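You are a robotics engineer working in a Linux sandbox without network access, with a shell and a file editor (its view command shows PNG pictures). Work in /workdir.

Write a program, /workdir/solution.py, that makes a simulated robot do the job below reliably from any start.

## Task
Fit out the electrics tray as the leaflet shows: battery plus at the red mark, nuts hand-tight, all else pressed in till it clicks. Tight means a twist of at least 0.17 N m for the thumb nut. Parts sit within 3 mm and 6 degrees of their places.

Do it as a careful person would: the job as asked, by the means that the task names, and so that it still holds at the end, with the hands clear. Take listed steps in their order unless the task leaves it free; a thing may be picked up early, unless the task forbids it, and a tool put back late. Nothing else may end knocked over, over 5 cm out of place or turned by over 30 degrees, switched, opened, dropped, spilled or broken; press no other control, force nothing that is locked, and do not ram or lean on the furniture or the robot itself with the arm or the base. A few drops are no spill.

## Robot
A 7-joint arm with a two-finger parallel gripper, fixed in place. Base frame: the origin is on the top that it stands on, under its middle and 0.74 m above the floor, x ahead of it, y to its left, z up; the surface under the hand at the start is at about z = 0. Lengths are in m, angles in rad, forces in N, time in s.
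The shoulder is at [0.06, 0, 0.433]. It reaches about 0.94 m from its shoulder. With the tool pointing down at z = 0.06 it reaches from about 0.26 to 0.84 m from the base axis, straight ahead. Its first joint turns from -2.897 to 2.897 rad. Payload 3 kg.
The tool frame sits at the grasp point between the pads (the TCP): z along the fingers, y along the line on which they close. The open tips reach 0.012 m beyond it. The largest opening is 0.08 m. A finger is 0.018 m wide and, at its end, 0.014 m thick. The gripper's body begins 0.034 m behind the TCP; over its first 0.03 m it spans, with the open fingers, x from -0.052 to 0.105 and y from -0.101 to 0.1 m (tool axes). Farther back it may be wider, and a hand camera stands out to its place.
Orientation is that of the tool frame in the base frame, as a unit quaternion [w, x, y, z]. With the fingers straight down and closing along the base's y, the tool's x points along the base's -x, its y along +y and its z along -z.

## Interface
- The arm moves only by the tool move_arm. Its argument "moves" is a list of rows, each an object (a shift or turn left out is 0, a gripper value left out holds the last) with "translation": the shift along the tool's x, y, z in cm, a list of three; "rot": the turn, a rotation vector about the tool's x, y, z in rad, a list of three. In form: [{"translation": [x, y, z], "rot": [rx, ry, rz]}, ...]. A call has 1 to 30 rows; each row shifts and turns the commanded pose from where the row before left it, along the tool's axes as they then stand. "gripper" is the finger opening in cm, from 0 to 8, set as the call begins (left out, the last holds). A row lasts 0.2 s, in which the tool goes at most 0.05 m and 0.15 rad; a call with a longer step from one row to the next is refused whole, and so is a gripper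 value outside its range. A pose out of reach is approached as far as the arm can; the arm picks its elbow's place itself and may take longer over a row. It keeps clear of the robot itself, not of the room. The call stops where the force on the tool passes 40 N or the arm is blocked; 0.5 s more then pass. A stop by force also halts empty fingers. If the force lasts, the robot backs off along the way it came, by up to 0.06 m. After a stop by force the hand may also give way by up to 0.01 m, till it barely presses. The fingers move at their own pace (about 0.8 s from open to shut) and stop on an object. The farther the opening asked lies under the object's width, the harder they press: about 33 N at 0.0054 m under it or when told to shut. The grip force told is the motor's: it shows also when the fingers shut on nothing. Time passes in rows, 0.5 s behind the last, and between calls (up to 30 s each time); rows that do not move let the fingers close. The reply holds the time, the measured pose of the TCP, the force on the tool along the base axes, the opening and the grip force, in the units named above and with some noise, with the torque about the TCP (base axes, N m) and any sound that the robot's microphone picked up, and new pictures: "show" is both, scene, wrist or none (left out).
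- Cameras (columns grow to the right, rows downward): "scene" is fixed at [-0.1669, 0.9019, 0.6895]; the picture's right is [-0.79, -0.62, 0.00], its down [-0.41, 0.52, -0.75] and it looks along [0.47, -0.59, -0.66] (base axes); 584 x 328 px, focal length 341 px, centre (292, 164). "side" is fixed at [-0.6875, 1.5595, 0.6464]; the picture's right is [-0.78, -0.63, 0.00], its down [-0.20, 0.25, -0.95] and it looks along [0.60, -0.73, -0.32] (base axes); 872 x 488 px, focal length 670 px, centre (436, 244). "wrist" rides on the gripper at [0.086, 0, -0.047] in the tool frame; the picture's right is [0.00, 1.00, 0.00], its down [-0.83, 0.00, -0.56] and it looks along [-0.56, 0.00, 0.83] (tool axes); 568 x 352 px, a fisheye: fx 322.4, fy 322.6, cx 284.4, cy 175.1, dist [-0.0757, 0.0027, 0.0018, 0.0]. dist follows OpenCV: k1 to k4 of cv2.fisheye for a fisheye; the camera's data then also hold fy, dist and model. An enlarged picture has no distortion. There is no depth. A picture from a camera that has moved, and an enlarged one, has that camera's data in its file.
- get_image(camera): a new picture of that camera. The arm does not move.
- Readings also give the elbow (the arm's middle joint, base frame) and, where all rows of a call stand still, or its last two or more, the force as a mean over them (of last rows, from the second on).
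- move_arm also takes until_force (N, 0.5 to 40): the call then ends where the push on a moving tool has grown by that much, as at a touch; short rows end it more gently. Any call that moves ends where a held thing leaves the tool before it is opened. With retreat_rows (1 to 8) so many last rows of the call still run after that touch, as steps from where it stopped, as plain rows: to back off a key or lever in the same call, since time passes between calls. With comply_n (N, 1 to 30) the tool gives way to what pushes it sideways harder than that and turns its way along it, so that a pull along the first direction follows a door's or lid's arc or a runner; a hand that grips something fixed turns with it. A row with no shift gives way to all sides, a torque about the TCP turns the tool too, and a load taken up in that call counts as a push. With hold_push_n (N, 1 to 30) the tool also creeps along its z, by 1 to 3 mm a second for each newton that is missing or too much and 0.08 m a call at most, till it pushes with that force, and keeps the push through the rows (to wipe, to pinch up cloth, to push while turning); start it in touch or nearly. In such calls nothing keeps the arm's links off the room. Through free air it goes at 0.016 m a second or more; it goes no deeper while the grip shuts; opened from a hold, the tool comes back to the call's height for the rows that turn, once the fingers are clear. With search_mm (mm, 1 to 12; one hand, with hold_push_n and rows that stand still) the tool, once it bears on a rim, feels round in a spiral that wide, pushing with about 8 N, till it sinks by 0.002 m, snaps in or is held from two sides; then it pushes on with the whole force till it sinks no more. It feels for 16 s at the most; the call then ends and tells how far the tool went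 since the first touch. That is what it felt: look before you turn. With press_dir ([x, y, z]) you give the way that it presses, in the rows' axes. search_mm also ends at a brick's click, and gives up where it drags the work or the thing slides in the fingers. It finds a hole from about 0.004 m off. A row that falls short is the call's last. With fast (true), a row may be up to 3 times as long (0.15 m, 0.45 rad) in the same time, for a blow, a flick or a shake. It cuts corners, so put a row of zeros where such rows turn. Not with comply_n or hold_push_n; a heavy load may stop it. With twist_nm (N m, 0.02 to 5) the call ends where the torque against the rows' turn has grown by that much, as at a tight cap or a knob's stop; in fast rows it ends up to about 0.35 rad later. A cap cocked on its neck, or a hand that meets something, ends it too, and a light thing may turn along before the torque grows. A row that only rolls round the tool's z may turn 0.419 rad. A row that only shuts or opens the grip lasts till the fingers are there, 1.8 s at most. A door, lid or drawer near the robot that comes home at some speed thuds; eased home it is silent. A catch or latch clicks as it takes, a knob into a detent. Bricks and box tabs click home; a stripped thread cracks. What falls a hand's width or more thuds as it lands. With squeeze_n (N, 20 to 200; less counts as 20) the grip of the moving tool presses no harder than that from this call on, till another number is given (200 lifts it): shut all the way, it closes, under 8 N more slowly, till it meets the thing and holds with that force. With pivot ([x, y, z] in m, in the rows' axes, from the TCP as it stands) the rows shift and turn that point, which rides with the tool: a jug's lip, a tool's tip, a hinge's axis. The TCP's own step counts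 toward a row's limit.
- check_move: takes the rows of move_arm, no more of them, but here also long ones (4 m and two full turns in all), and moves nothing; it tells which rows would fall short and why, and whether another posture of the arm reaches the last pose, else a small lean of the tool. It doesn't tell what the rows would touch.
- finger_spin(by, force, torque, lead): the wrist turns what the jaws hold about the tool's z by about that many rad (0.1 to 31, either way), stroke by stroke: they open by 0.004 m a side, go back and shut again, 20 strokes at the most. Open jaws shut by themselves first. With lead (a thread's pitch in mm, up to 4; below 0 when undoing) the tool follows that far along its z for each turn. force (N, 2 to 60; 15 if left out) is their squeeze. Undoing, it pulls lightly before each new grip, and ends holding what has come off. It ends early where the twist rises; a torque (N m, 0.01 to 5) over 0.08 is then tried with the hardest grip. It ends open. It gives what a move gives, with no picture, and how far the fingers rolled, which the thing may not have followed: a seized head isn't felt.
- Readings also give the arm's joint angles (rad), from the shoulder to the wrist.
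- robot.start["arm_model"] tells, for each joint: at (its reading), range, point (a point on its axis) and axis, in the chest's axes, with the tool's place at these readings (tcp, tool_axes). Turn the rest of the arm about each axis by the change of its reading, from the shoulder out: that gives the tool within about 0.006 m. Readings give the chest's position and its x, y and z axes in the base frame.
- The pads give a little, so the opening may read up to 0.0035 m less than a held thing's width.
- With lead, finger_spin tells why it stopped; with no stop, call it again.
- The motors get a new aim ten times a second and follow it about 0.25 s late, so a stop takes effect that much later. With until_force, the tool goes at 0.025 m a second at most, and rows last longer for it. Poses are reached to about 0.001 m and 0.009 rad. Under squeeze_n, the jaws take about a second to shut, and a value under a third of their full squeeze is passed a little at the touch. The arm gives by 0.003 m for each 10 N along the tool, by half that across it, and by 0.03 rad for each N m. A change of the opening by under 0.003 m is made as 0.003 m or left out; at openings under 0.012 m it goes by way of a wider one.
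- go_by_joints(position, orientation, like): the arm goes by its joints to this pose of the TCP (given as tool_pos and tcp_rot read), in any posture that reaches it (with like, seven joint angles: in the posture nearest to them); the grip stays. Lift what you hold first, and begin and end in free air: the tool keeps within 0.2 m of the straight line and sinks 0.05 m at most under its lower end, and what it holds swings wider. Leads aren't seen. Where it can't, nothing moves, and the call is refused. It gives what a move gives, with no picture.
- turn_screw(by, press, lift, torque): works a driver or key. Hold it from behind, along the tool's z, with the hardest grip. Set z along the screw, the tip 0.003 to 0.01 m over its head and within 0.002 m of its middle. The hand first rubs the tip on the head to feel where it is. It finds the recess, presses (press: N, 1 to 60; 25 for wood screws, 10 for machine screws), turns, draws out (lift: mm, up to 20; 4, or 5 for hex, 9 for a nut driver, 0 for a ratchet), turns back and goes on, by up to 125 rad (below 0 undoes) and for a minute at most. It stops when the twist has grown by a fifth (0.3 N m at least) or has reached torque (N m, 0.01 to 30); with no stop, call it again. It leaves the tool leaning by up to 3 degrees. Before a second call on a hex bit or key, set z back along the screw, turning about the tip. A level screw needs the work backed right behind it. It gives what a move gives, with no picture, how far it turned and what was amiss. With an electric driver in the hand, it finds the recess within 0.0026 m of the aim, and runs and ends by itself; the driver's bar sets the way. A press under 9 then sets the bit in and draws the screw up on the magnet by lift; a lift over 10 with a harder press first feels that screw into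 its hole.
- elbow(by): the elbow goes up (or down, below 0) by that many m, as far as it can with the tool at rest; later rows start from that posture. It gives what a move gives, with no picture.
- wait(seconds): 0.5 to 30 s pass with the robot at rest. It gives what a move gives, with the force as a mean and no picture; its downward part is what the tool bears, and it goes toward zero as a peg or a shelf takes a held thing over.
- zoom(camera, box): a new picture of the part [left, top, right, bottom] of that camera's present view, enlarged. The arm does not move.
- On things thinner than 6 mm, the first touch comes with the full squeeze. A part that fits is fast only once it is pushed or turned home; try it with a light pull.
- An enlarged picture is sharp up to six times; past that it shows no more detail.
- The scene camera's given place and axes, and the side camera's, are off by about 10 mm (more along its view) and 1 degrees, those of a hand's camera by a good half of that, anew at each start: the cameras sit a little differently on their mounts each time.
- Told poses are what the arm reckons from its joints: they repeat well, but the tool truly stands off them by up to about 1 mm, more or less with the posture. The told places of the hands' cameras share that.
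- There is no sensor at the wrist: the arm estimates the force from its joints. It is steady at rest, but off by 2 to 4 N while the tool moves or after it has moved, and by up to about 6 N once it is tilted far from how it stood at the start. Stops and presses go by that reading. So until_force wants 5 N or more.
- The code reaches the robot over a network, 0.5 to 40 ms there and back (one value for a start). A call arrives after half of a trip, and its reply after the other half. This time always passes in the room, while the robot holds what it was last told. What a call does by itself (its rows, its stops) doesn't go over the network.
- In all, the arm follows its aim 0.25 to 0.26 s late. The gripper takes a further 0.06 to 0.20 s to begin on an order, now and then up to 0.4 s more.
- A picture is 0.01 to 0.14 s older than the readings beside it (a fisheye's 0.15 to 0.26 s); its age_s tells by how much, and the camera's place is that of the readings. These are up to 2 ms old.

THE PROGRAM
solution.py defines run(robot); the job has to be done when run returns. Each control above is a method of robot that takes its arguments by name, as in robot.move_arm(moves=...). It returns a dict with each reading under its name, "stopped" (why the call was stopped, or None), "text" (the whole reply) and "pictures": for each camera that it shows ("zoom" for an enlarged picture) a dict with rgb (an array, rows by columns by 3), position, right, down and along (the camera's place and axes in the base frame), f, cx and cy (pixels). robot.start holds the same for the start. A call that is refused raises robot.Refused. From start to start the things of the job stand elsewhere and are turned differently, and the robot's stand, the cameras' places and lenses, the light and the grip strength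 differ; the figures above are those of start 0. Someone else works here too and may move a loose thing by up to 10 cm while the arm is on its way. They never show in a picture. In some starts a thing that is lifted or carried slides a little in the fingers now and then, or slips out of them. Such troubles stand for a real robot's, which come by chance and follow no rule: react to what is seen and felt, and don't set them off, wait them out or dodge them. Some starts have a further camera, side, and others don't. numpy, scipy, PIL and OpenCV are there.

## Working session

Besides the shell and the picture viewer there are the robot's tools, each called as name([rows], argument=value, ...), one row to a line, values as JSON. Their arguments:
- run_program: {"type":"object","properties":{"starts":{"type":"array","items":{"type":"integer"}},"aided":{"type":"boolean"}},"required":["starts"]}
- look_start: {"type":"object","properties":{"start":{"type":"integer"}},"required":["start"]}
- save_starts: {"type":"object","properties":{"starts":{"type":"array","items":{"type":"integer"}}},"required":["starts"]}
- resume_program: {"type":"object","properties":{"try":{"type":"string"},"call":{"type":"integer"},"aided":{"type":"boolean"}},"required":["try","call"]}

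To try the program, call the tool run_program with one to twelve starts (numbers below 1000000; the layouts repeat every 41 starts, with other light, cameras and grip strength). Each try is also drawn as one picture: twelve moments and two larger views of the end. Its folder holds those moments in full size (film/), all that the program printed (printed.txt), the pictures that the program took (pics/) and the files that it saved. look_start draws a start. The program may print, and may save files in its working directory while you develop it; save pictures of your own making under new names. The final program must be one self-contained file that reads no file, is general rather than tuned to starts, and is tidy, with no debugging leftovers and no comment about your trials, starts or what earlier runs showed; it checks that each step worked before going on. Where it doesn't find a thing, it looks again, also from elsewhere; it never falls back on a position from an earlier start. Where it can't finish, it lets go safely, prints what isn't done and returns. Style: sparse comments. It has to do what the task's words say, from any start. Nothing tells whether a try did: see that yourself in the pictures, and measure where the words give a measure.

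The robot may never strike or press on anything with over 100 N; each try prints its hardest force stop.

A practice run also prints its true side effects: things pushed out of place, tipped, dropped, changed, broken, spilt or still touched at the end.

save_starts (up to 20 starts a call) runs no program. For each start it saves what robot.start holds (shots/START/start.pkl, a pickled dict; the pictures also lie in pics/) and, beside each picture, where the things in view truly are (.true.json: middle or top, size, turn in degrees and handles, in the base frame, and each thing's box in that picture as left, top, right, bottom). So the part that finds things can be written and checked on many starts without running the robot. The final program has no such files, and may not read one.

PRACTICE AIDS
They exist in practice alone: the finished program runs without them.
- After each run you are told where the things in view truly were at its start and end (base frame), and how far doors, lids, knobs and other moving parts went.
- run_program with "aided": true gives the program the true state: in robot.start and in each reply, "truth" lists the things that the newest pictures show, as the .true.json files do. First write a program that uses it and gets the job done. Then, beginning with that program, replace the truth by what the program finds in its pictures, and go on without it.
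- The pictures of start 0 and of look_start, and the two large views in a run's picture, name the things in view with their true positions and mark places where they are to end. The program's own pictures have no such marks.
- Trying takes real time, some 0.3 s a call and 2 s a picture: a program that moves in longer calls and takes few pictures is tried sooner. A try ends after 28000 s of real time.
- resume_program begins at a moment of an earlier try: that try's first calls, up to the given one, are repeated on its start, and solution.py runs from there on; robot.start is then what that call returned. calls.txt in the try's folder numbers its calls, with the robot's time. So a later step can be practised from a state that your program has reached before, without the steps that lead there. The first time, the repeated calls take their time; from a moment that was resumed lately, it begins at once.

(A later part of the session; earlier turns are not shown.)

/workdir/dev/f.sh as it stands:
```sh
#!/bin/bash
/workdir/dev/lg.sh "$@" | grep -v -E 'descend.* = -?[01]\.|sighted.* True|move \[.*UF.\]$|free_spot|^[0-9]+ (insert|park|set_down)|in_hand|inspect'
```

```bash
cd /workdir; cat src/80* src/90*
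```

```text
# ---------------------------------------------------------------- handling the parts

TIGHT = 0.17
NUT_HOME = 114.0
DITHER = np.array([(0, 0, 0), (0, 0, 0), (1.3, 0, 0), (-1.3, 0, 0), (0, 1.3, 0), (0, -1.3, 0)])


def flush(kind, G):
    """The grip once the closing fingers have turned the part onto its faces."""
    held = inv(G)
    R = held[:3, :3]
    faces = np.r_[R.T, -R.T]
    if kind.round:
        across = unit(EYE[1] - R[:, 2] * R[1, 2])
        faces = np.array([R[:, 2], -R[:, 2], across])
    face = faces[faces[:, 1].argmax()]
    held = moved(held, np.r_[0, 0, 0, unit(np.cross(face, EYE[1])) * angle_between(face, EYE[1])], kind.centre)
    reach = carry(held, kind.corners)[:, 1]
    return inv(shifted(held, -EYE[1] * (reach.max() + reach.min()) / 2))


def breadth(part):
    return np.ptp(part.kind.span(part.G[:3, 1]))


def upright(T, foot):
    return pose(foot, rot(2, np.arctan2(T[1, 0], T[0, 0])))


class Handler(Lookout):
    """Picks parts up, sets them down and pushes them."""

    def __init__(self, robot):
        super().__init__(robot)
        self.held = None

    def opening(self, P, width, way, obstacles):
        """How far to open the fingers round a part: as wide as the room beside it bears."""
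        least = passage(P[None], width, way, obstacles)[0]
        for spare in (6, 4.5, 3.2, 2.2, 1.5):
            if passage(P[None], width, way, obstacles, spare=spare)[0] <= max(least + 0.1, tightness(spare)):
                break
        return min(width + 2 * spare, 80)

    def hover(self, P, way=UP, height=HOVER, extra=0.0):
        """Goes to where the tool can come straight down on P from, or up to extra higher."""
        self.shun(P)
        A = shifted(P, way * height)
        for more in (extra, extra / 2, 0) if extra else [0]:
            L = shifted(A, UP * more)
            q = self.posture(P, [A, L], self.fixed)[0]
            if q is not None and (not more or min(self.gaps(q[None])) > 6):
                break
        else:
            raise Trouble('a place is out of reach')
        if norm(L[:3, 3] - self.arm.T[:3, 3]) > 25 or abs(q - self.arm.q).max() > 0.3:
            self.travel(L, q)
        elif not self.arm.line(L, 10):
            raise Trouble('the arm was stopped on its way')
        self.failed = self.failed[:-1]

    def descend(self, P, way=UP, gap=4.0, past=0.0):
        """Comes down on P, the last part slowly; returns how far it is left short."""
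        self.inspected = None
        aim = self.arm.approach(P, way, gap)
        if aim is not None:
            self.arm.feel(shifted(aim, -way * past), 5.5, 1.3)
        return (self.arm.T[:3, 3] - P[:3, 3]) @ way

    def withdraw(self, way=UP, far=HOVER):
        """Backs off in a straight line, short of the robot's stand and the leaflet."""
        T = shifted(self.arm.T, np.outer(np.linspace(0, far, 12), way))
        room = clearance(fingers(0, self.arm.width) + HAND + self.load, T, self.scenery).min(1)
        self.arm.line(T[np.cumprod(room > min(room[0], 4) - 1).sum() - 1], 8)

    def retarget(self, plan):
        """The pinch on the part as it is seen from over it, or None if it has to be planned anew."""
        part, kind = plan.part, plan.part.kind
        before, tight = part.T, self.arm.width - plan.width < 8
        view = self.glance(part, carry(self.arm.T, 1.15 * self.seams().p) if tight else ())
        if not self.sighted(part, [view]):
            return None
        if kind.round:
            turn = spin(np.cross(before[:3, 2], part.T[:3, 2]))
            part.T = kind.placed(turn @ before[:3, :3], kind.middle(part.T))
        P = part.T @ plan.G
        planned, now = passage(np.array([plan.P, P]), plan.width, plan.way, self.around(part))
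        if now > planned + 2.5:
            if difference(kind, part.T, before) < 0.5:
                self.shun(plan.P)
            return None
        return shifted(P, -P[:3, 1] * self.play(view)) if tight else P

    def pick(self, plan):
        part, kind, arm = plan.part, plan.part.kind, self.arm
        arm.grip(self.opening(plan.P, plan.width, plan.way, self.around(part)))
        self.hover(plan.P, plan.way, extra=0.7 * kind.radius)
        P = self.retarget(plan)
        if P is None:
            return False
        self.shun(P)
        part.sure = False
        arm.line(shifted(P, plan.way * HOVER), 10)
        depth = carry(part.T, kind.corners)[:, 2].max() - fingers(arm.width, arm.width).at(P).corners()[:, 2].min()
        short = self.descend(P, plan.way, np.clip(depth + 1, 4, 14))
        if short > 2.5:
            self.withdraw(plan.way, HOVER - min(short, 20))
            raise Trouble('the fingers met something beside the ' + kind.name)
        if arm.stopped:
            arm.nudge(UP * 0.4)
        opening, part.G = arm.width, flush(kind, inv(part.T) @ arm.T)
        arm.grip(0)
        if arm.stopped:
            arm.nudge(UP * 0.8)
            arm.grip(0)
        if not -4.2 < arm.width - breadth(part) < 2 + 4 * (not plan.flush) or arm.width < 0.9:
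            arm.grip(opening)
            self.withdraw(plan.way)
            raise Trouble('the fingers missed the ' + kind.name)
        self.held, self.load, part.T, part.mirages = part, kind.boxes.at(inv(part.G)), None, Boxes()
        arm.feel(shifted(arm.goal, plan.way * 12), 9 + 5 * (kind is BATTERY), 2.5)
        self.withdraw(plan.way, HOVER - 8)
        self.check_hold()
        self.failed = self.failed[:-1]
        return True

    def check_hold(self):
        part = self.held
        if self.arm.width < max(breadth(part) - 6, 0.9) or 'left the tool' in self.arm.text:
            part.last = part.kind.middle(self.arm.T @ inv(part.G))
            self.held, self.load = None, Boxes()
            raise Trouble('the %s slipped from the fingers' % part.kind.name)

    def look_at_load(self, points=(), loose=False):
        part, kind = self.held, self.held.kind
        self.check_hold()
        corners = carry(self.arm.T @ inv(part.G), kind.centre + (kind.corners - kind.centre) * 1.3)
        view = self.look(np.r_[corners, np.reshape(points, (-1, 3))], 0.28 + kind.radius / 600)
        part.G = self.in_hand(view, part, loose)[0]
        self.load = kind.boxes.at(inv(part.G))
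        return view

    def release(self, T, sure=True):
        part, arm = self.held, self.arm
        arm.grip(self.opening(arm.T, breadth(part), UP, self.around(part)))
        self.held, self.load, part.T = None, Boxes(), T
        self.note(part, T, sure)
        self.withdraw(far=HOVER + 0.5 * part.kind.radius)

    def set_down(self, end, seat):
        part, arm = self.held, self.arm
        T = self.free_spot(part, end, breadth(part), arm.T[:3, 3], seat)
        self.hover(T @ part.G, height=20)
        self.look_at_load(T[:3, 3] + CORNERS * (20, 20, 0))
        P = T @ part.G
        level = clearance(fingers(arm.width, arm.width + 12) + HAND, P, GROUND).min() > -0.8
        if not level:
            P = pose(P[:3, 3], arm.T[:3, :3])
            P = shifted(P, UP * (part.kind.lowest(T) - part.kind.lowest(P @ inv(part.G))))
        arm.line(shifted(P, UP * 20), 10)
        arm.feel(shifted(P, UP * 4), 7, 4)
        arm.feel(shifted(P, -UP * 2.5), 5.5, 1.3)
        self.check_hold()
        short = arm.T[2, 3] - P[2, 3]
        arm.line(shifted(arm.T, UP * 0.3))
        part.moves += 1
        self.release(pose((arm.T @ inv(part.G))[:3, 3] * (1, 1, 0) + UP * T[2, 3], T[:3, :3]),
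                     level and short < 2.5 and level_with(part.kind, T)[1] < 0.05)

    def push(self, plan):
        part, arm = plan.part, self.arm
        arm.grip(0)
        self.hover(plan.P, plan.way)
        self.shun(plan.P)
        part.sure = False
        if self.descend(plan.P, plan.way, 10) > 2.5:
            self.withdraw(plan.way, 20)
            raise Trouble('the fingers met something beside the ' + part.kind.name)
        if arm.stopped:
            arm.nudge(UP * 0.6)
        start, along = arm.T[:3, 3], unit(plan.push)
        arm.feel(shifted(arm.goal, plan.push), 10, 3)
        self.note(part, shifted(part.T, along * max(norm(arm.T[:3, 3] - start) - 2.5, 0)), False)
        arm.nudge(-along * 3)
        self.withdraw(plan.way if passage(arm.T[None], 0, UP, self.around(part), spare=0)[0] > 3 else UP)


class Fitter(Handler):
    """Fills the seats."""

    def __init__(self, robot):
        super().__init__(robot)
        self.steps, self.wanted = leaflet(), self.parts[0]

    def align_seat(self, seat, view):
        """A cap's seat goes with the battery."""
        battery = self.parts[0]
        patch = Patch(view, seat.T[:3, 3], 90, 'grey', 0.3, self.boxes(battery) + self.load.at(self.arm.T), 'red')
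        T = fit(BATTERY.shape, [patch], battery.T, [0.8, 0.8, 0.3, 1e-5, 1e-5, 0.01], (2, 1.5, 1, 0.7))
        seat.T[:2, 3] = carry(T, [(-40 if seat.kind is RED_CAP else 40, -9, 0)])[0, :2]

    def line_up(self, end, goal):
        """Looks at the held part over its goal; returns the tool's end pose, or None if the grip does not allow it."""
        part = self.held
        room, height = self.goal_costs(part, goal, part.G[None])[2], goal.entry + 12 - end[2, 3]
        planned = room((end @ part.G)[None], breadth(part))[0]
        self.hover(end @ part.G, height=height)
        mouth = goal.T[:3, 3] * (1, 1, 0) + UP * goal.entry
        view = self.look_at_load(mouth + CORNERS * (part.kind.radius + 20) * (1, 1, 0))
        if part.kind in (RED_CAP, BLACK_CAP):
            self.align_seat(goal, view)
            end[:2, 3] = goal.T[:2, 3]
        for lift in (0, 0.7, 1.4) if isinstance(goal, Slot) else [0]:
            P = shifted(end @ part.G, UP * lift)
            if room(P[None], breadth(part))[0] < min(planned + 2.5, 16):
                self.arm.line(shifted(P, UP * (height - lift)), 10)
                return P
        return None

    def park(self, end, slot):
        """Stands the held fuse in a slot; tells whether that worked."""
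        part, P = self.held, self.line_up(end, slot)
        if P is None:
            return False
        self.descend(P, gap=max(slot.entry + 0.5 - end[2, 3], 1))
        self.check_hold()
        if (self.arm.T @ inv(part.G))[2, 3] > slot.entry - 1.5:
            self.withdraw(far=10)
            self.shun(P)
            return False
        part.moves += 1
        self.release(upright(end, slot.T[:3, 3]), False)
        return True

    def drive(self, P, seat):
        """Pushes the held part into its seat; returns how far it is left short."""
        arm, depth = self.arm, seat.entry - seat.T[2, 3]
        aim = arm.approach(P, UP, depth + 1)
        self.check_hold()
        if aim is not None and not seat.clicks:
            arm.feel(shifted(aim, -UP * 3), 7 + 4 * (seat.kind is BATTERY), 2)
        elif aim is not None and arm.feel(shifted(aim, UP * min(6, depth)), 9, 2) < 3:
            self.check_hold()
            arm.line(shifted(aim, -UP * 8), 1.2, until_force=16)
            if arm.clicked and arm.T[2, 3] > P[2, 3]:
                arm.line(shifted(aim, -UP * 8), 1.2, until_force=11)
            elif not arm.clicked and arm.T[2, 3] < P[2, 3] + 6 and seat.kind not in FUSES.values():
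                arm.line(shifted(aim, -UP * 12), 1.2, until_force=31)
        return arm.T[2, 3] - P[2, 3]

    def insert(self, end, seat):
        """Puts the held part into its seat; tells whether that worked."""
        part, arm = self.held, self.arm
        arm.sounds.clear()
        for attempt, offset in enumerate(DITHER):
            P = self.line_up(end, seat)
            if P is None:
                return False
            short = self.drive(shifted(P, offset), seat)
            if short > 2 and not arm.clicked and attempt % 2 and part.kind not in FUSES.values():
                arm.line(arm.T, hold_push_n=10, search_mm=3, press_dir=(-arm.T[2, :3]).tolist())
                short = arm.T[2, 3] - P[2, 3]
            self.check_hold()
            if arm.clicked or short < (1 if seat.clicks else 2):
                arm.line(shifted(arm.T, UP * 0.3))
                seat.clicked, seat.tries = arm.clicked, 0
                self.release(upright(end, (arm.T @ inv(part.G))[:3, 3] * (1, 1, 0) + UP * seat.T[2, 3]))
                self.sighted(part)
                return True
            self.withdraw(far=seat.entry + 12 - seat.T[2, 3] - short)
        if part.kind is COVER and short > 15:
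            part.G = COVER.flip @ part.G
        self.shun(P)
        return False

    def pry(self, trapped):
        """Stands a fuse up in its pocket with the blades of the one that is held."""
        arm, part = self.arm, self.held
        for _ in range(4):
            self.inspect(trapped)
            if not levers(trapped):
                return
            lever = Lever(part.kind, trapped)
            plan = self.ending(part, breadth(part), lever)
            P = self.line_up(plan.end.copy(), lever) if plan.goal is lever else None
            if P is None:
                return
            trapped.sure = False
            if self.descend(P, gap=5) < 1.5:
                start = arm.goal
                for offset in lever.arc():
                    arm.line(shifted(start, offset), 1.5, until_force=20)
            self.withdraw()
            self.check_hold()

    def helper_for(self, trapped):
        """The free fuse that is handiest to pry with."""
        def effort(part):
            return self.pinch(part, part.T, Lever(part.kind, trapped)).cost + 4 * (part.T[2, 2] < 0.6) - 2 * (part.moves > 0)

        spare = [part for part in self.parts if part.kind in FUSES.values() and part.T is not None
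                 and not levers(part) and not any(seat.takes(part.T) for seat in self.steps[0] if seat.kind is part.kind)]
        if not spare:
            raise Trouble('there is nothing to pry the %s up with' % trapped.kind.name)
        return min(spare, key=effort)

    def deliver(self, seat, plan=None):
        """Takes the held part towards the seat, or else sets it down."""
        part = self.held
        for attempt in range(4):
            plan = plan or self.ending(part, breadth(part), seat if attempt < 3 else None)
            if plan.cost == np.inf:
                raise Trouble('there is no way to put down the ' + part.kind.name)
            if not plan.goal:
                return self.set_down(plan.end, seat)
            if isinstance(plan.goal, Lever):
                return self.pry(plan.goal.trapped)
            if (self.insert if plan.goal is seat else self.park)(plan.end.copy(), plan.goal):
                return
            plan = None

    def upright_over(self, point, width, part):
        """The easiest pose of the tool, fingers down, at a point."""
        P = pose(point, tool(around(24)))
        costs = 0.15 * norm(P[:, :3, 0] - self.arm.T[:3, 0]) + passage(P, width, UP, self.around(part), spare=0)
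        best, _ = cheapest(costs, [lambda i: self.strain(P[i])])
        if best is None:
            raise Trouble('there is no room over the ' + part.kind.name)
        return P[best]

    def press(self, part, seat):
        """Presses a part home with shut fingers; tells whether it went all the way."""
        arm, kind = self.arm, part.kind
        top = seat.T[:3, 3] + UP * (kind.top + TIP)
        raised = max(carry(part.T, kind.corners)[:, 2].max() + TIP - top[2], 0)
        P = self.upright_over(top, 0, part)
        arm.grip(0)
        self.hover(P, height=raised + 15)
        arm.sounds.clear()
        aim = arm.approach(P, UP, raised + 2)
        for force in (20, 32) if seat.clicks else [12]:
            if aim is not None and not arm.clicked:
                arm.line(shifted(aim, -UP * 13), 1.2, until_force=force)
        short = arm.T[2, 3] - top[2]
        seat.clicked |= arm.clicked
        self.withdraw(far=HOVER + 0.5 * kind.radius)
        self.inspected = None
        part.T = upright(part.T, seat.T[:3, 3] + UP * short * (short > 1.5 and not arm.clicked))
        self.sighted(part)
        return abs(short) < 1.5

    def screw(self, seat):
        """Turns a nut some way down its stud, with the fingers above the battery's posts; tells whether it is tight."""
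        part, arm = seat.part, self.arm
        P = self.upright_over(seat.T[:3, 3] * (1, 1, 0) + UP * (max(part.T[2, 3] + 6.5, 124) + TIP), 33, part)
        arm.grip(34)
        self.hover(P, height=18)
        self.look(seat.T[:3, 3] + CORNERS * (45, 45, 0))
        if self.descend(P, gap=9) > 2:
            self.withdraw(far=15)
            raise Trouble('the fingers met something beside a nut')
        rolled, hard = arm.twirl(np.clip(2 * PI * (part.T[2, 3] - NUT_HOME) + 6, 6, 15))
        part.T = upright(part.T, np.r_[seat.T[:2, 3], max(part.T[2, 3] - rolled / 2 / PI, NUT_HOME)])
        tight = part.T[2, 3] < NUT_HOME + 0.5 and (arm.twist() > TIGHT or hard)
        self.withdraw()
        return tight

    def tighten(self, seats):
        """Turns the nuts by turns, so that the bar stays level, till each is tight beside the other."""
        firm = []
        for seat in seats * 10:
            try:
                if self.screw(seat):
                    firm.append(seat)
            except Trouble as trouble:
                print('Setback:', trouble)
                self.recover()
            if len(firm) > 2 and set(firm[1:]) == set(seats):
                return
        raise Trouble('the nuts did not come tight')

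    def finish(self, part, seat):
        """Sees to a part that has entered its seat."""
        seat.tries += 1
        home = seat.has(part.T) and (seat.clicked or not seat.clicks)
        if not home and part.kind is not NUT:
            home = self.press(part, seat) or seat.clicked
        if home and part.sure and seat.has(part.T):
            part.seat, seat.part, self.failed = seat, part, self.failed[:0]
            if part.kind in FUSES.values():
                part.T = seat.T

    def advance(self, seat):
        """Takes one step towards filling the seat."""
        self.slots = {}
        if self.held:
            return self.deliver(next((s for s in [seat] + self.steps[0] if s.kind is self.held.kind and not s.part), None))
        for part in self.parts:
            if part.T is None and part.last is not None:
                return self.hunt(part)
        part = min((p for p in self.parts if p.kind is seat.kind and not p.seat), key=lambda p: p.remoteness(seat))
        self.wanted = part
        if part.T is None:
            return self.hunt(part)
        if not part.sure:
            return self.inspect(part)
        if seat.takes(part.T) and seat.tries < 3:
            return self.finish(part, seat)
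        seat.clicked = False
        if levers(part) and self.pinch(part, part.T, seat).cost > 20:
            part, trapped = self.helper_for(part), part
            seat = Lever(part.kind, trapped)
        plan = self.next_step(part, seat)
        if plan.cost == np.inf:
            part.sure = False
            raise Trouble('there is no way to take hold of the ' + part.kind.name)
        if not plan.part.sure or (plan.push is not None and plan.part is not self.inspected):
            self.inspect(plan.part)
        elif plan.push is not None:
            self.push(plan)
        elif self.pick(plan):
            if not plan.flush:
                self.look_at_load(loose=True)
            self.deliver(seat if plan.part is part else None, plan if plan.flush else None)

    def fill(self, seat):
        setbacks = 0
        for _ in range(30):
            if seat.part or setbacks > 5:
                break
            try:
                self.advance(seat)
            except (Trouble, self.robot.Refused) as trouble:
                print('Setback:', trouble)
                setbacks += 1
                self.wanted.setbacks += 1
                self.recover()

    def recover(self):
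        if self.held:
            try:
                self.check_hold()
            except Trouble:
                pass
        if min(self.gaps(self.arm.q[None])) < 6:
            self.withdraw(far=20)

    def review(self, seats):
        """Looks over filled seats; one whose part is not in it counts as empty again."""
        centre, views = np.mean([seat.T[:3, 3] for seat in seats], 0), []
        corners = np.concatenate([seat.kind.boxes.at(seat.T).corners() for seat in seats])
        points = corners + 20 * np.sign(corners - centre)
        for bearing in (-PI / 2, 0, PI):
            if len(views) < 2:
                views += self.look_from(bearing, centre, 130 + np.ptp(points[:, 0]) * 0.6, points, 0.4)
        self.inspected = None
        for seat in seats:
            part, T = seat.part, seat.part.T
            if not self.sighted(part, views):
                self.inspect(part)
            if part.T is None or not seat.has(part.T):
                part.seat, seat.part, seat.clicked, seat.tries = None, None, False, 0
            else:
                part.T = T

    def prepare(self):
        self.find_tray()
        self.loose = ANYWHERE
        self.take_stock(self.calibrate())
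        self.loose = Boxes()
        if any(part.T is None for part in self.parts):
            self.survey_anew()

    def complete(self, seats, shown=()):
        for _ in range(3):
            trapped = [part.kind for part in self.parts if levers(part)]
            for seat in sorted([*shown, *seats], key=lambda seat: seat.kind not in trapped):
                self.fill(seat)
            if shown and all(seat.part for seat in shown):
                self.review(shown)
            if all(seat.part for seat in [*shown, *seats]):
                return
        raise Trouble('a step could not be finished')

    def retire(self):
        """Lays down what is still held and takes the hand clear."""
        for _ in range(3):
            try:
                if self.held:
                    self.deliver(None)
                self.travel(*self.viewpoint(TRAY_MIDDLE, 400, self.bearings()[0], 0.45, PI))
                return
            except (Trouble, self.robot.Refused):
                self.recover()
        if self.held:
            self.arm.feel(shifted(self.arm.T, -UP * self.arm.T[2, 3]), 6, 3)
            self.release(self.arm.T @ inv(self.held.G), False)

    def work(self):
        self.prepare()
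        for seats in self.steps:
            self.complete(seats, seats * (seats is self.steps[0]))
            if seats[0].kind is NUT:
                self.tighten(seats)
        self.complete([], sum(self.steps[1:], []))


def run(robot):
    fitter = Fitter(robot)
    try:
        fitter.work()
    except (Trouble, robot.Refused) as trouble:
        print('Stopped:', trouble)
    fitter.retire()
    missing = [seat.kind.name for seats in fitter.steps for seat in seats if not seat.part]
    print('Not fitted: ' + ', '.join(missing) if missing else 'The tray is fitted out.')
```

```bash
cd /workdir; ls runs | tail -30; for d in runs/044*; do echo "== $d"; ls $d | tr '\n' ' '; echo; grep -v '^\s*$' $d/printed.txt | cut -c1-150 | sort | uniq -c | sort -rn | head -8; done
```

```text
038_start27
038_start28
038_start6
038_start9
039_start1
040_start41
040_start45
040_start46
040_start47
040_start50
040_start52
040_start53
040_start63
040_start73
040_start77
041_start21
042_start16
042_start39
042_start8
043_start8
044_start104
044_start118
044_start43
044_start49
044_start57
044_start67
044_start79
044_start80
044_start81
044_start86
== runs/044_start104
calls.txt film film.png log.txt pics printed.txt solution.py spy.pkl 
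      1 robot 1804 s, real 2128 s, cpu 325 s, calls 1264
      1 Stopped: a step could not be finished
      1 Setback: there is no way to take hold of the 20 A fuse
      1 Setback: the fingers missed the 20 A fuse
      1 Setback: the fingers met something beside the 15 A fuse
      1 Setback: the arm was stopped on its way
      1 Setback: the 30 A fuse slipped from the fingers
      1 SEGMENT 3
== runs/044_start118
calls.txt film film.png log.txt pics printed.txt solution.py spy.pkl 
      1 robot 1911 s, real 2257 s, cpu 117 s, calls 1219
      1 The tray is fitted out.
      1 Setback: the fingers missed the 10 A fuse
      1 SEGMENT 3
== runs/044_start43
calls.txt film film.png log.txt pics printed.txt solution.py spy.pkl 
      1 robot 4029 s, real 4208 s, cpu 1142 s, calls 2245
      1 Setback: there is no way to take hold of the 30 A fuse
      1 Setback: the fingers missed the 5 A fuse
      1 Setback: the fingers met something beside the 20 A fuse
      1 Setback: the arm was stopped on its way
      1 Setback: the 5 A fuse slipped from the fingers
      1 SEGMENT 3
== runs/044_start49
calls.txt film film.png log.txt pics printed.txt solution.py spy.pkl 
      1 robot 1835 s, real 2134 s, cpu 301 s, calls 1214
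      1 Stopped: a step could not be finished
      1 Setback: there is no way to take hold of the 30 A fuse
      1 Setback: the fingers missed the 30 A fuse
      1 Setback: the fingers met something beside the 30 A fuse
      1 Setback: the arm was stopped on its way
      1 SEGMENT 3
      1 Not fitted: 30 A fuse, fuse cover, relay, relay, flasher, regulator, ignition unit, battery, bar, thumb nut, thumb nut, red cap, black cap
== runs/044_start57
calls.txt film film.png log.txt pics printed.txt solution.py spy.pkl 
      1 solution.py:711: RuntimeWarning: divide by zero encountered in divide
      1 robot 4394 s, real 4215 s, cpu 867 s, calls 2638
      1 Setback: the fingers missed the 20 A fuse
      1 Setback: the arm was stopped on its way
      1 Setback: the 5 A fuse slipped from the fingers
      1 Setback: the 20 A fuse slipped from the fingers
      1 Setback: the 10 A fuse slipped from the fingers
      1 SEGMENT 3
== runs/044_start67
calls.txt film film.png log.txt pics printed.txt solution.py spy.pkl 
      1 solution.py:711: RuntimeWarning: divide by zero encountered in divide
      1 robot 3386 s, real 3881 s, cpu 162 s, calls 2197
      1 The tray is fitted out.
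      1 Setback: the fingers missed the 30 A fuse
      1 Setback: the arm was stopped on its way
      1 SEGMENT 3
      1   k = np.float32(self.f) / (z + dz)
== runs/044_start79
calls.txt film film.png log.txt pics printed.txt solution.py spy.pkl 
      1 robot 1360 s, real 1712 s, cpu 312 s, calls 845
      1 Stopped: a step could not be finished
      1 Setback: there is no way to take hold of the 5 A fuse
      1 Setback: the fingers met something beside the 15 A fuse
      1 Setback: the arm was stopped on its way
      1 Setback: the arm found no way to a place
      1 SEGMENT 3
      1 Not fitted: 5 A fuse, fuse cover, relay, relay, flasher, regulator, ignition unit, battery, bar, thumb nut, thumb nut, red cap, black cap
== runs/044_start80
calls.txt film film.png log.txt pics printed.txt solution.py spy.pkl 
      1 robot 2848 s, real 3406 s, cpu 610 s, calls 1974
      1 Stopped: a step could not be finished
      1 Setback: the fingers met something beside the 5 A fuse
      1 Setback: the arm was stopped on its way
      1 Setback: the 5 A fuse slipped from the fingers
      1 Setback: the 20 A fuse slipped from the fingers
      1 Setback: the 10 A fuse slipped from the fingers
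      1 SEGMENT 3
== runs/044_start81
calls.txt film film.png log.txt pics printed.txt solution.py spy.pkl 
      1 robot 2476 s, real 2755 s, cpu 261 s, calls 1468
      1 The tray is fitted out.
      1 Setback: the fingers met something beside the bar
      1 Setback: the fingers met something beside the 20 A fuse
      1 Setback: the arm was stopped on its way
      1 Setback: the arm found no way to a place
      1 Setback: the 20 A fuse slipped from the fingers
      1 SEGMENT 3
== runs/044_start86
calls.txt film film.png log.txt pics printed.txt solution.py spy.pkl 
      1 robot 2881 s, real 3087 s, cpu 216 s, calls 1726
      1 The tray is fitted out.
      1 Setback: there is no way to take hold of the 5 A fuse
      1 Setback: the fingers missed the 5 A fuse
      1 Setback: the fingers met something beside the 5 A fuse
      1 Setback: the fingers met something beside the 10 A fuse
      1 SEGMENT 3
```

```bash
cd /workdir; cat dev/spy.py; cat dev/g.sh; cat dev/st.py; cat dev/resume.py; cat dev/sim.py
```

```text
import pickle, time, traceback, sys as _sys
_run = run
def run(robot):
    LOG=open('log.txt','w'); S={'t':0,'n':0,'truth':[],'depth':0,'F':None,'views':[],'t0':time.time(),'cpu':time.process_time()}
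    np.set_printoptions(precision=1,suppress=True,linewidth=200)
    def log(*a):
        LOG.write('%4d %4.0f %s%s\n'%(S['n'],S['t'],' '*S['depth'],' '.join(str(x) for x in a))); LOG.flush()
    known=('t:','tool_pos','tcp_rot','ft_force','wrist_torque','grip_width','finger_force','joint angles','elbow','chest position','chest axes','joints allow','mean force','stops so far')
    class R:
        Refused=robot.Refused; start=robot.start
        def __getattr__(s,k):
            f=getattr(robot,k)
            def g(**kw):
                try: r=f(**kw)
                except robot.Refused as e: log('!refused',k,str(e)[:150],*([np.round(S['F'].arm.q,2).tolist(),np.round(kw['like'],2).tolist()] if 'like' in kw else [])); raise
                S['n']+=1
                S['t']=r.get('t',S['t'])
                if r.get('truth'): S['truth']=r['truth']
                if k in('move_arm','go_by_joints','finger_spin'):
                    ex=[l[:130] for l in r['text'].split('\n') if l and not l.startswith(known)]
                    F=S['F']
                    if ex and F: log('.',k[:4],(F.arm.base@np.r_[np.array(r['tool_pos'])*1000,1])[:3],'F',np.array(r['ft_force']),'w%.1f'%(r['grip_width']*1000),[e.replace('the force on the tool changed by as much as was asked','UF').split('; the')[0] for e in ex])
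                return r
            return g
    SHORT={'scooter battery':'battery','hold-down bar':'bar','five amp fuse':'5 A fuse','ten amp fuse':'10 A fuse','fifteen amp fuse':'15 A fuse','twenty amp fuse':'20 A fuse','thirty amp fuse':'30 A fuse','thumb nut':'thumb nut','terminal cap':'cap','square relay':'relay','ignition unit':'ignition unit','finned regulator':'regulator','round flasher':'flasher','fuse cover':'fuse cover'}
    def mid(kind,T): return carry(T,[(kind.corners.min(0)+kind.corners.max(0))/2])[0]
    def tru(kind,T):
        F=S['F']; ts=[t for t in S['truth'] if SHORT.get(t['name'])==kind.name.replace('red ','').replace('black ','')]
        if not ts or T is None: return ''
        B=getattr(F,'true_base',None)
        if B is None:
            b=inv(F.nominal); a=np.round(np.arctan2(b[1,0],b[0,0])/(PI/4))*PI/4
            c=min([(285,280),(235,380),(470,68),(285,380),(285,180),(400,-4),(380,-235),(380,-285),(435,103)],key=lambda c:norm(b[:2,3]-c))
            B=F.true_base=inv(pose((*c,0),rot(2,a)))
        m=mid(kind,T); cs=[carry(B,[np.array(t['centre'])*1000])[0] for t in ts]; i=int(np.argmin(norm(np.array(cs)-m)))
        return 'ERR%s tilt %d/%d'%(m-cs[i],np.degrees(angle_between(T[:3,2],UP)),ts[i]['tilt'])
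    def show(x):
        if isinstance(x,Part): return '<%s %s>'%(x.kind.name,None if x.T is None else mid(x.kind,x.T))
        if isinstance(x,Seat): return '[%s %d]'%(x.kind.name,x.T[0,3])
        if isinstance(x,Find): return 'Find(%s z%s %.2f %s) %s'%(mid(x.kind,x.T),x.T[:3,2].round(2).tolist(),x.share,'R' if x.resting else 'free',tru(x.kind,x.T))
        if isinstance(x,Plan):
            if x.cost==np.inf and not hasattr(x,'end'): return 'Plan(none)'
            d=x.__dict__; return 'Plan(%.1f %s)'%(x.cost,' '.join([d['part'].kind.name if 'part' in d else '','P='+show(d['P']) if 'P' in d else '','push%s'%d['push'] if d.get('push') is not None else ('%s%d^%.0f'%(type(d['goal']).__name__,d['goal'].T[0,3],d['end'][2,3]-d['goal'].T[2,3]) if d.get('goal') else 'floor'),'w%.0f'%d['width'] if 'width' in d else '','' if d.get('flush',True) else 'SKEW']))
        if isinstance(x,np.ndarray) and x.shape==(4,4): return '%s/y%d,t%d'%(x[:3,3],np.degrees(np.arctan2(x[1,1],x[0,1]))-90,np.degrees(np.arccos(np.clip(-x[2,2],-1,1)))*np.sign(x[2,0]+1e-9))
        if isinstance(x,(float,np.floating)): return '%.2f'%x
        if isinstance(x,(tuple,)): return '('+','.join(show(y) for y in x)+')'
        if isinstance(x,(list,View,Boxes)): return '_'
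        return str(x)
    def wrap(cls,name,before=True):
        f=getattr(cls,name)
        def g(self,*a,**k):
            args=' '.join(show(x) for x in a); t0=time.process_time()
            if before: log(name,args)
            S['depth']+=1
            try: r=f(self,*a,**k)
            except Exception as e: S['depth']-=1; log('!'+name,type(e).__name__,e); raise
            S['depth']-=1; dt=time.process_time()-t0
            if not before or r is not None: log(('=' if before else name+' '+args+' ='),show(r),'(%.0fs cpu)'%dt if dt>3 and not before else '')
            return r
        setattr(cls,name,g)
    for n in 'pick insert park set_down press screw push inspect hunt finish recover release review pry'.split(): wrap(Fitter,n)
    for n in 'next_step descend drive locate ending free_spot helper_for'.split(): wrap(Fitter,n,False)
    wrap(Fitter,'play',False)
    def world(F): return [(p.kind.name,p.T,bool(p.seat),p.sure) for p in F.parts]
    _look=Fitter.look; _hand=Fitter.in_hand; _sighted=Fitter.sighted; _seek=Fitter.seek; _zoom=Fitter.zoom
    def zoom(self,boxes):
        v=_zoom(self,boxes); v.id=len(S['views']); S['views'].append([v,None]); S['views'][-1][1]=dict(n=S['n'],world=world(self),tool=self.arm.T,truth=S['truth'],q=self.arm.q)
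        if v.id>14:
            old=S['views'][v.id-14]; old[0]=pack(old[0])
        return v
    def pack(v):
        if isinstance(v,dict): return v
        d=dict(v.__dict__); d['rgb']=cv2.imencode('.jpg',v.rgb,[1,95,cv2.IMWRITE_JPEG_SAMPLING_FACTOR,cv2.IMWRITE_JPEG_SAMPLING_FACTOR_444])[1]; d['valid']=cv2.imencode('.png',v.valid)[1]; d['blockers']=(v.blockers.T,v.blockers.h); return d
    def look(self,*a,**k):
        v=_look(self,*a,**k); d=self.arm.base@inv(self.nominal); m=v.middle
        S['views'][v.id][1].update(tool=self.arm.T,held=self.held and (self.held.kind.name,self.held.G))
        log('view',v.id,v.rgb.shape[:2],'drift',carry(d,[m])[0]-m,'tool',show(self.arm.T)); return v
    _print=print; seen=set()
    def print2(*a):
        t=' '.join(map(str,a))
        if t not in seen and (len(seen)<6 or 'Setback' not in t): _print(t)
        seen.add(t)
    globals()['print']=print2
    def in_hand(self,view,part,loose=False):
        G=part.G; G2,share=_hand(self,view,part,loose); k=part.kind; D=inv(G2)@G
        S['views'][view.id][1]['G2']=G2
        log('in_hand %.2f'%share,'shift',k.middle(inv(G2))-k.middle(inv(G)),'turn',np.degrees(spin_of(D[:3,:3])),'w%.1f'%self.arm.width,tru(k,self.arm.T@inv(G2))); return G2,share
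    def sighted(self,part,views=None):
        T=part.T; S['last']=None; r=_sighted(self,part,views); f=S['last']
        if f: S['views'][-1][1]['find']=(part.kind.name,f.T)
        log('sighted',part.kind.name if views else '',r,show(f),'HIDDEN' if f and f.hidden else '','moved %.1f'%difference(part.kind,f.T,T) if f else ''); return r
    _refine=refine; _search=search
    def refine2(*a,**k):
        S['last']=_refine(*a,**k); return S['last']
    def search2(*a,**k):
        S['note']=_search(*a,**k); return S['note']
    globals().update(refine=refine2,search=search2)
    def seek(self,part,views,region):
        t0=time.process_time(); S['note']=None; _seek(self,part,views,region); log('seek',part.kind.name,show(S['note']).split('ERR')[0],'%.0fs'%(time.process_time()-t0))
    Fitter.look=look; Fitter.in_hand=in_hand; Fitter.sighted=sighted; Fitter.seek=seek; Fitter.zoom=zoom
    _init=Fitter.__init__
    def init(self,r): _init(self,r); S['F']=self
    Fitter.__init__=init
    _adv=Fitter.advance
    def advance(self,seat):
        if seat is not S.get('seat'): log('######',show(seat)); S['seat']=seat
        st={k:v for k,v in self.__dict__.items() if k in('mount','correction','gains','nominal','lens')}
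        st.update(leaflet=(self.leaflet.T,self.leaflet.h),world=world(self),n=S['n'],base=self.arm.base,start={k:robot.start[k] for k in('arm_model','chest position') if k in robot.start},held=self.held and (self.parts.index(self.held),self.held.G),seats=[self.parts.index(s.part) if s.part else None for s in sum(self.steps,[])],q=self.arm.q,moves=[p.moves for p in self.parts])
        S.setdefault('states',[]).append(st)
        if time.time()-S['t0']>globals().get('LIMIT',4000): raise KeyboardInterrupt
        return _adv(self,seat)
    Fitter.advance=advance
    if 'STATE' in globals():
        st=STATE; S['n']=st['call']
        R.start={**st['start'],**robot.start,'pictures':{'wrist':st['lens']}}
        def prepare(F):
            for k in('mount','correction','gains','nominal'): setattr(F,k,st[k])
            F.arm.base=F.nominal; F.furnish(Boxes(*st["leaflet"]) if "leaflet" in st else LEAFLET.at(pose((0,229,3)))); F.arm.base=st['base']
            for p,(name,T,seated,sure) in zip(F.parts,st['world']): p.T=T; p.sure=sure; p.last=None if T is None else p.kind.middle(T)
            for s,i in zip(sum(F.steps,[]),st['seats']):
                if i is not None: s.part=F.parts[i]; s.part.seat=s
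            if st['held']: F.held=F.parts[st['held'][0]]; F.held.G=st['held'][1]; F.held.T=None; F.load=F.held.kind.boxes.at(inv(F.held.G))
            if 'EXPERIMENT' in globals():
                EXPERIMENT(F,log,S); raise KeyboardInterrupt
        Fitter.prepare=prepare
    if 'HOOK' in globals(): HOOK(S,log)
    try: _run(R())
    except KeyboardInterrupt: pass
    except BaseException: log(traceback.format_exc()); print(traceback.format_exc()[-600:])
    finally:
        print('robot %.0f s, real %.0f s, cpu %.0f s, calls %d'%(S['t'],time.time()-S['t0'],time.process_time()-S['cpu'],S['n']))
        pickle.dump(dict(views=[(pack(v),m) for v,m in S['views']],states=S.get('states',[])),open('spy.pkl','wb'))
#!/bin/bash
/workdir/dev/f.sh "$@" | grep -v -E 'refused|play _|hunt <|Trouble the arm was stopped|ending <|next_step <' | sed -E 's/v[0-9]+ //g; s/ \([0-9]+s cpu\)//; s/ tilt [0-9]+\/[0-9]+//; s/ F \[[^]]*\] w0.0 \[.*left the tool.*/ DROP/' | cut -c1-130
# st.py: offline Fitter in the state of a run
from sv import *
def state(run,call,D=None):
    D=D or spy(run); st=[s for s in D['states'] if s['n']<=call][-1]; start=int(run.split('start')[1])
    M=Mock(0); M.start={**M.start,**st['start']}; M.J=Joints(M.start)
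    F=Fitter(M)
    for k in('mount','correction','gains','nominal'): setattr(F,k,st[k])
    F.arm.base=F.nominal; F.furnish(Boxes(*st["leaflet"]) if "leaflet" in st else LEAFLET.at(pose((0,229,3)))); F.arm.base=st['base']
    ms=[m for v,m in D['views'] if m['n']<=call]; m=ms[-1]
    world=m['world'] if m['n']>st['n'] else st['world']
    for p,(name,T,seated,sure) in zip(F.parts,world): p.T=T; p.sure=sure; p.last=None if T is None else p.kind.middle(T)
    for s,i in zip(sum(F.steps,[]),st['seats']):
        if i is not None: s.part=F.parts[i]; s.part.seat=s
    if st['held']: F.held=F.parts[st['held'][0]]; F.held.G=st['held'][1]; F.held.T=None; F.load=F.held.kind.boxes.at(inv(F.held.G))
    M.q=np.array(st['q'] if 'q' in st and st['n']>=m['n'] else m['q']); F.arm.read(M.reply()); F.arm.aim=F.arm.told
    F.D=D
    return F
# resume.py run call [experiment.py] : builds solution.py that goes on from that call
import sys,pickle,base64,os,glob,zlib,numpy as np
run,call=sys.argv[1],int(sys.argv[2])
D=pickle.load(open('/workdir/runs/%s/spy.pkl'%run,'rb'))
st=dict([s for s in D['states'] if s['n']<=call+int(os.environ.get('SLACK',0))][-1]); st['call']=call
print('state of call',st['n'],'next',[s['n'] for s in D['states'] if s['n']>call][:2])
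if st['n']<call:
    ms=[m for v,m in D['views'] if st['n']<m['n']<=call+int(os.environ.get('SLACK',0))]
    if ms:
        m=ms[-1]; st['world']=m['world']; st['held']=None
        if m.get('held'): st['held']=([i for i,w in enumerate(m['world']) if w[1] is None and w[0]==m['held'][0]][0],m.get('G2',m['held'][1]))
st['lens']=dict(st['lens']); st['lens']['rgb']=np.zeros_like(st['lens']['rgb'])
open('/tmp/state.py','w').write('\nimport pickle,base64,zlib\nSTATE=pickle.loads(zlib.decompress(base64.b64decode(%r)))\n'%base64.b64encode(zlib.compress(pickle.dumps(st))))
os.system('/workdir/dev/build.sh /tmp/state.py %s dev/spy.py'%' '.join(os.path.abspath(a) for a in sys.argv[3:]))
# planner-only simulation on detected poses
from det import *
def deg(P): return '%+d'%round(np.degrees(np.arccos(np.clip(-P[2,2],-1,1)))*np.sign(P[2,0]+1e-9))
def setup(st):
    S=Planner(Mock(st if os.path.exists('/workdir/shots/%d'%st) else 0)); S.set_board(board_of(st)); S.furnish(Boxes(*pickle.load(open('leaf.pkl','rb'))[st]))
    for i,d in enumerate(pickle.load(open('det_%d.pkl'%st,'rb'))):
        p=Part(ORDER[i][1]); p.T=d[1]; S.parts.append(p)
    return S
def simulate(st,only=None):
    S=setup(st); out=[]; t00=time.time(); n=0
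    for k,seat in enumerate(sum(leaflet(),[])):
        cands=[p for p in S.parts if p.kind is seat.kind and not p.seat and p.T is not None]
        if not cands: continue
        part=cands[0]; log=[]; t0=time.time()
        for step in range(7 if only is None or k in only else 0):
            S.slots={}
            plan=S.next_step(part,seat)
            if plan.cost==np.inf: log.append('STUCK'); break
            p=plan.part; nm='' if p is part else '[%s]'%p.kind.name[:7]; n+=1
            if plan.push is not None: p.T=shifted(p.T,plan.push-unit(plan.push)*2.5); log.append('%spush%s:%.1f'%(nm,plan.push[:2].round(),plan.cost)); continue
            f='f' if p.kind in FUSES.values() and plan.width<9 else ''
            if plan.goal is seat: log.append('%s%s>%s:%.1f'%(f,deg(plan.P),deg(plan.end@plan.G),plan.cost)); break
            p.moves+=1; p.G=plan.G
            if plan.goal:
                log.append('%s%s>%s^%.0f@S%d:%.1f'%(f,deg(plan.P),deg(plan.end@plan.G),plan.end[2,3]-plan.goal.T[2,3],plan.goal.T[0,3],plan.cost)); p.T=plan.goal.T; continue
            T0=p.T; p.T=None
            try: T=S.free_spot(p,plan.end,plan.width,p.kind.middle(T0),seat if p is part else None)
            except Trouble: log.append('NOSPOT'); break
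            p.T=T; log.append('%s%s%s%s>%s@%d,%d%s:%.1f'%(nm,f,'' if plan.flush else '~',deg(plan.P),deg(T@plan.G),*p.kind.middle(T)[:2],'U' if T[2,2]>.9 else 'L',plan.cost))
        part.T=seat.T; part.seat=seat
        if log: out.append('%s %s%s'%(seat.kind.name[:6].strip(),' '.join(log),' (%.0fs)'%(time.time()-t0) if time.time()-t0>8 else ''))
    print(st,'%.0fs'%(time.time()-t00),n,' | '.join(out),flush=True)
if __name__=='__main__':
    only=None if sys.argv[1]=='all' else list(map(int,sys.argv[1].split(',')))
    for st in sys.argv[2:]: simulate(int(st),only)
```

```bash
cd /workdir; for s in 104 49 79 57; do echo "=== $s"; dev/g.sh 044_start$s | grep -n -E 'no way to take|next_step|######' | head -12; grep -E 'next_step.*none' runs/044_start$s/log.txt | head -3 | cut -c1-150; done; cat dev/sv.py | head -60
```

```text
=== 104
2:59 ###### [30 A fuse -8]
34:323 ###### [20 A fuse -28]
51:424 ###### [10 A fuse -48]
59:525 ###### [15 A fuse -68]
78:599 ###### [10 A fuse -88]
91:737 ###### [5 A fuse -108]
117:888 ###### [20 A fuse -28]
130:927 ###### [15 A fuse -68]
143:964 ###### [20 A fuse -28]
156:1001 ###### [15 A fuse -68]
169:1038 ###### [20 A fuse -28]
182:1075 ###### [15 A fuse -68]
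 412  539 next_step <20 A fuse [221.  271.7   2.5]> [20 A fuse -28] = Plan(none) 
 418  549 next_step <20 A fuse [220.7 271.8   2.4]> [20 A fuse -28] = Plan(none) 
 424  558 next_step <20 A fuse [220.9 272.2   2.2]> [20 A fuse -28] = Plan(none) 
=== 49
2:56 ###### [15 A fuse -68]
16:174 ###### [30 A fuse -8]
43:313 ###### [20 A fuse -28]
53:420 ###### [10 A fuse -48]
58:457 ###### [10 A fuse -88]
77:634 ###### [5 A fuse -108]
104:855 ###### [30 A fuse -8]
1105 1635 next_step <30 A fuse [-90.3  51.1  27.3]> [30 A fuse -8] = Plan(none) (3s cpu)
1111 1647 next_step <30 A fuse [-90.1  51.   27.5]> [30 A fuse -8] = Plan(none) (3s cpu)
1117 1658 next_step <30 A fuse [-90.5  50.1  26.4]> [30 A fuse -8] = Plan(none) (3s cpu)
=== 79
2:56 ###### [30 A fuse -8]
25:339 ###### [20 A fuse -28]
35:428 ###### [10 A fuse -48]
39:465 ###### [15 A fuse -68]
51:566 ###### [10 A fuse -88]
56:632 ###### [5 A fuse -108]
 632  950 next_step <5 A fuse [228.4  10.9  11.3]> [5 A fuse -108] = Plan(none) (4s cpu)
 640  969 next_step <5 A fuse [228.4  11.   11.5]> [5 A fuse -108] = Plan(none) (4s cpu)
 646  980 next_step <5 A fuse [228.3  11.   11.4]> [5 A fuse -108] = Plan(none) (4s cpu)
=== 57
2:56 ###### [30 A fuse -8]
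86:593 ###### [20 A fuse -28]
148:918 ###### [10 A fuse -48]
167:1042 ###### [15 A fuse -68]
204:1147 ###### [10 A fuse -88]
250:1347 ###### [5 A fuse -108]
289:1682 ###### [20 A fuse -28]
324:1849 ###### [15 A fuse -68]
351:1927 ###### [10 A fuse -88]
368:1979 ###### [20 A fuse -28]
442:2220 ###### [15 A fuse -68]
476:2323 ###### [10 A fuse -88]
1203 1976 next_step <10 A fuse [-75.2 -22.1  27.4]> [10 A fuse -88] = Plan(none) (3s cpu)
1341 2197 next_step <10 A fuse [-75.7 -22.2  27.7]> [10 A fuse -88] = Plan(none) 
1347 2209 next_step <10 A fuse [-75.9 -22.1  27.4]> [10 A fuse -88] = Plan(none) 
# sv.py run ids... : contact sheet of spy views with overlays
from dims import *
KINDS={k.name:k for k in STOCK}
def spy(run):
    D=pickle.load(open(glob.glob('/workdir/runs/%s/spy.pkl'%run)[0],'rb')); return D
def getview(D,i):
    d,m=D['views'][i]; v=unpack(d); v.blockers=Boxes(*d['blockers']); v.meta=m; return v
if __name__=='__main__':
    D=spy(sys.argv[1]); ims=[]; size=int(os.environ.get('SZ',480)); ov=int(os.environ.get('OV',1))
    for a in sys.argv[2:]:
        i,*rest=a.split(':'); v=getview(D,int(i)); m=v.meta; shapes=[]
        if m.get('find'): shapes.append((KINDS[m['find'][0]].shape,m['find'][1]))
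        if 'G2' in m: shapes.append((KINDS[m['held'][0]].shape,m['tool']@inv(m['G2'])))
        if ov>1: shapes.append((BENCH,np.eye(4)))
        if not ov: shapes=[]
        if rest:
            r=list(map(float,rest[0].split(',')))
            c=np.array(r[:3]) if len(r)>1 else carry(shapes[0][1],[(0,0,9)])[0] if shapes else m['tool'][:3,3]
            img=crop(v,c,r[-1],size,shapes)
        else:
            k=size/max(v.rgb.shape[:2]); img=cv2.resize(v.rgb,None,fx=k,fy=k,interpolation=cv2.INTER_AREA)
            for s,T in shapes: draw(img,v,s,T,k=k)
            img=np.pad(img,((0,size-img.shape[0]),(0,size-img.shape[1]),(0,0)))
        cv2.putText(img,a,(5,18),0,0.6,(255,255,0),2); ims.append(img)
    n=int(os.environ.get('COLS',3)); ims+= [ims[0]*0]*(-len(ims)%n)
    save('a',np.vstack([np.hstack(ims[i:i+n]) for i in range(0,len(ims),n)]))
```

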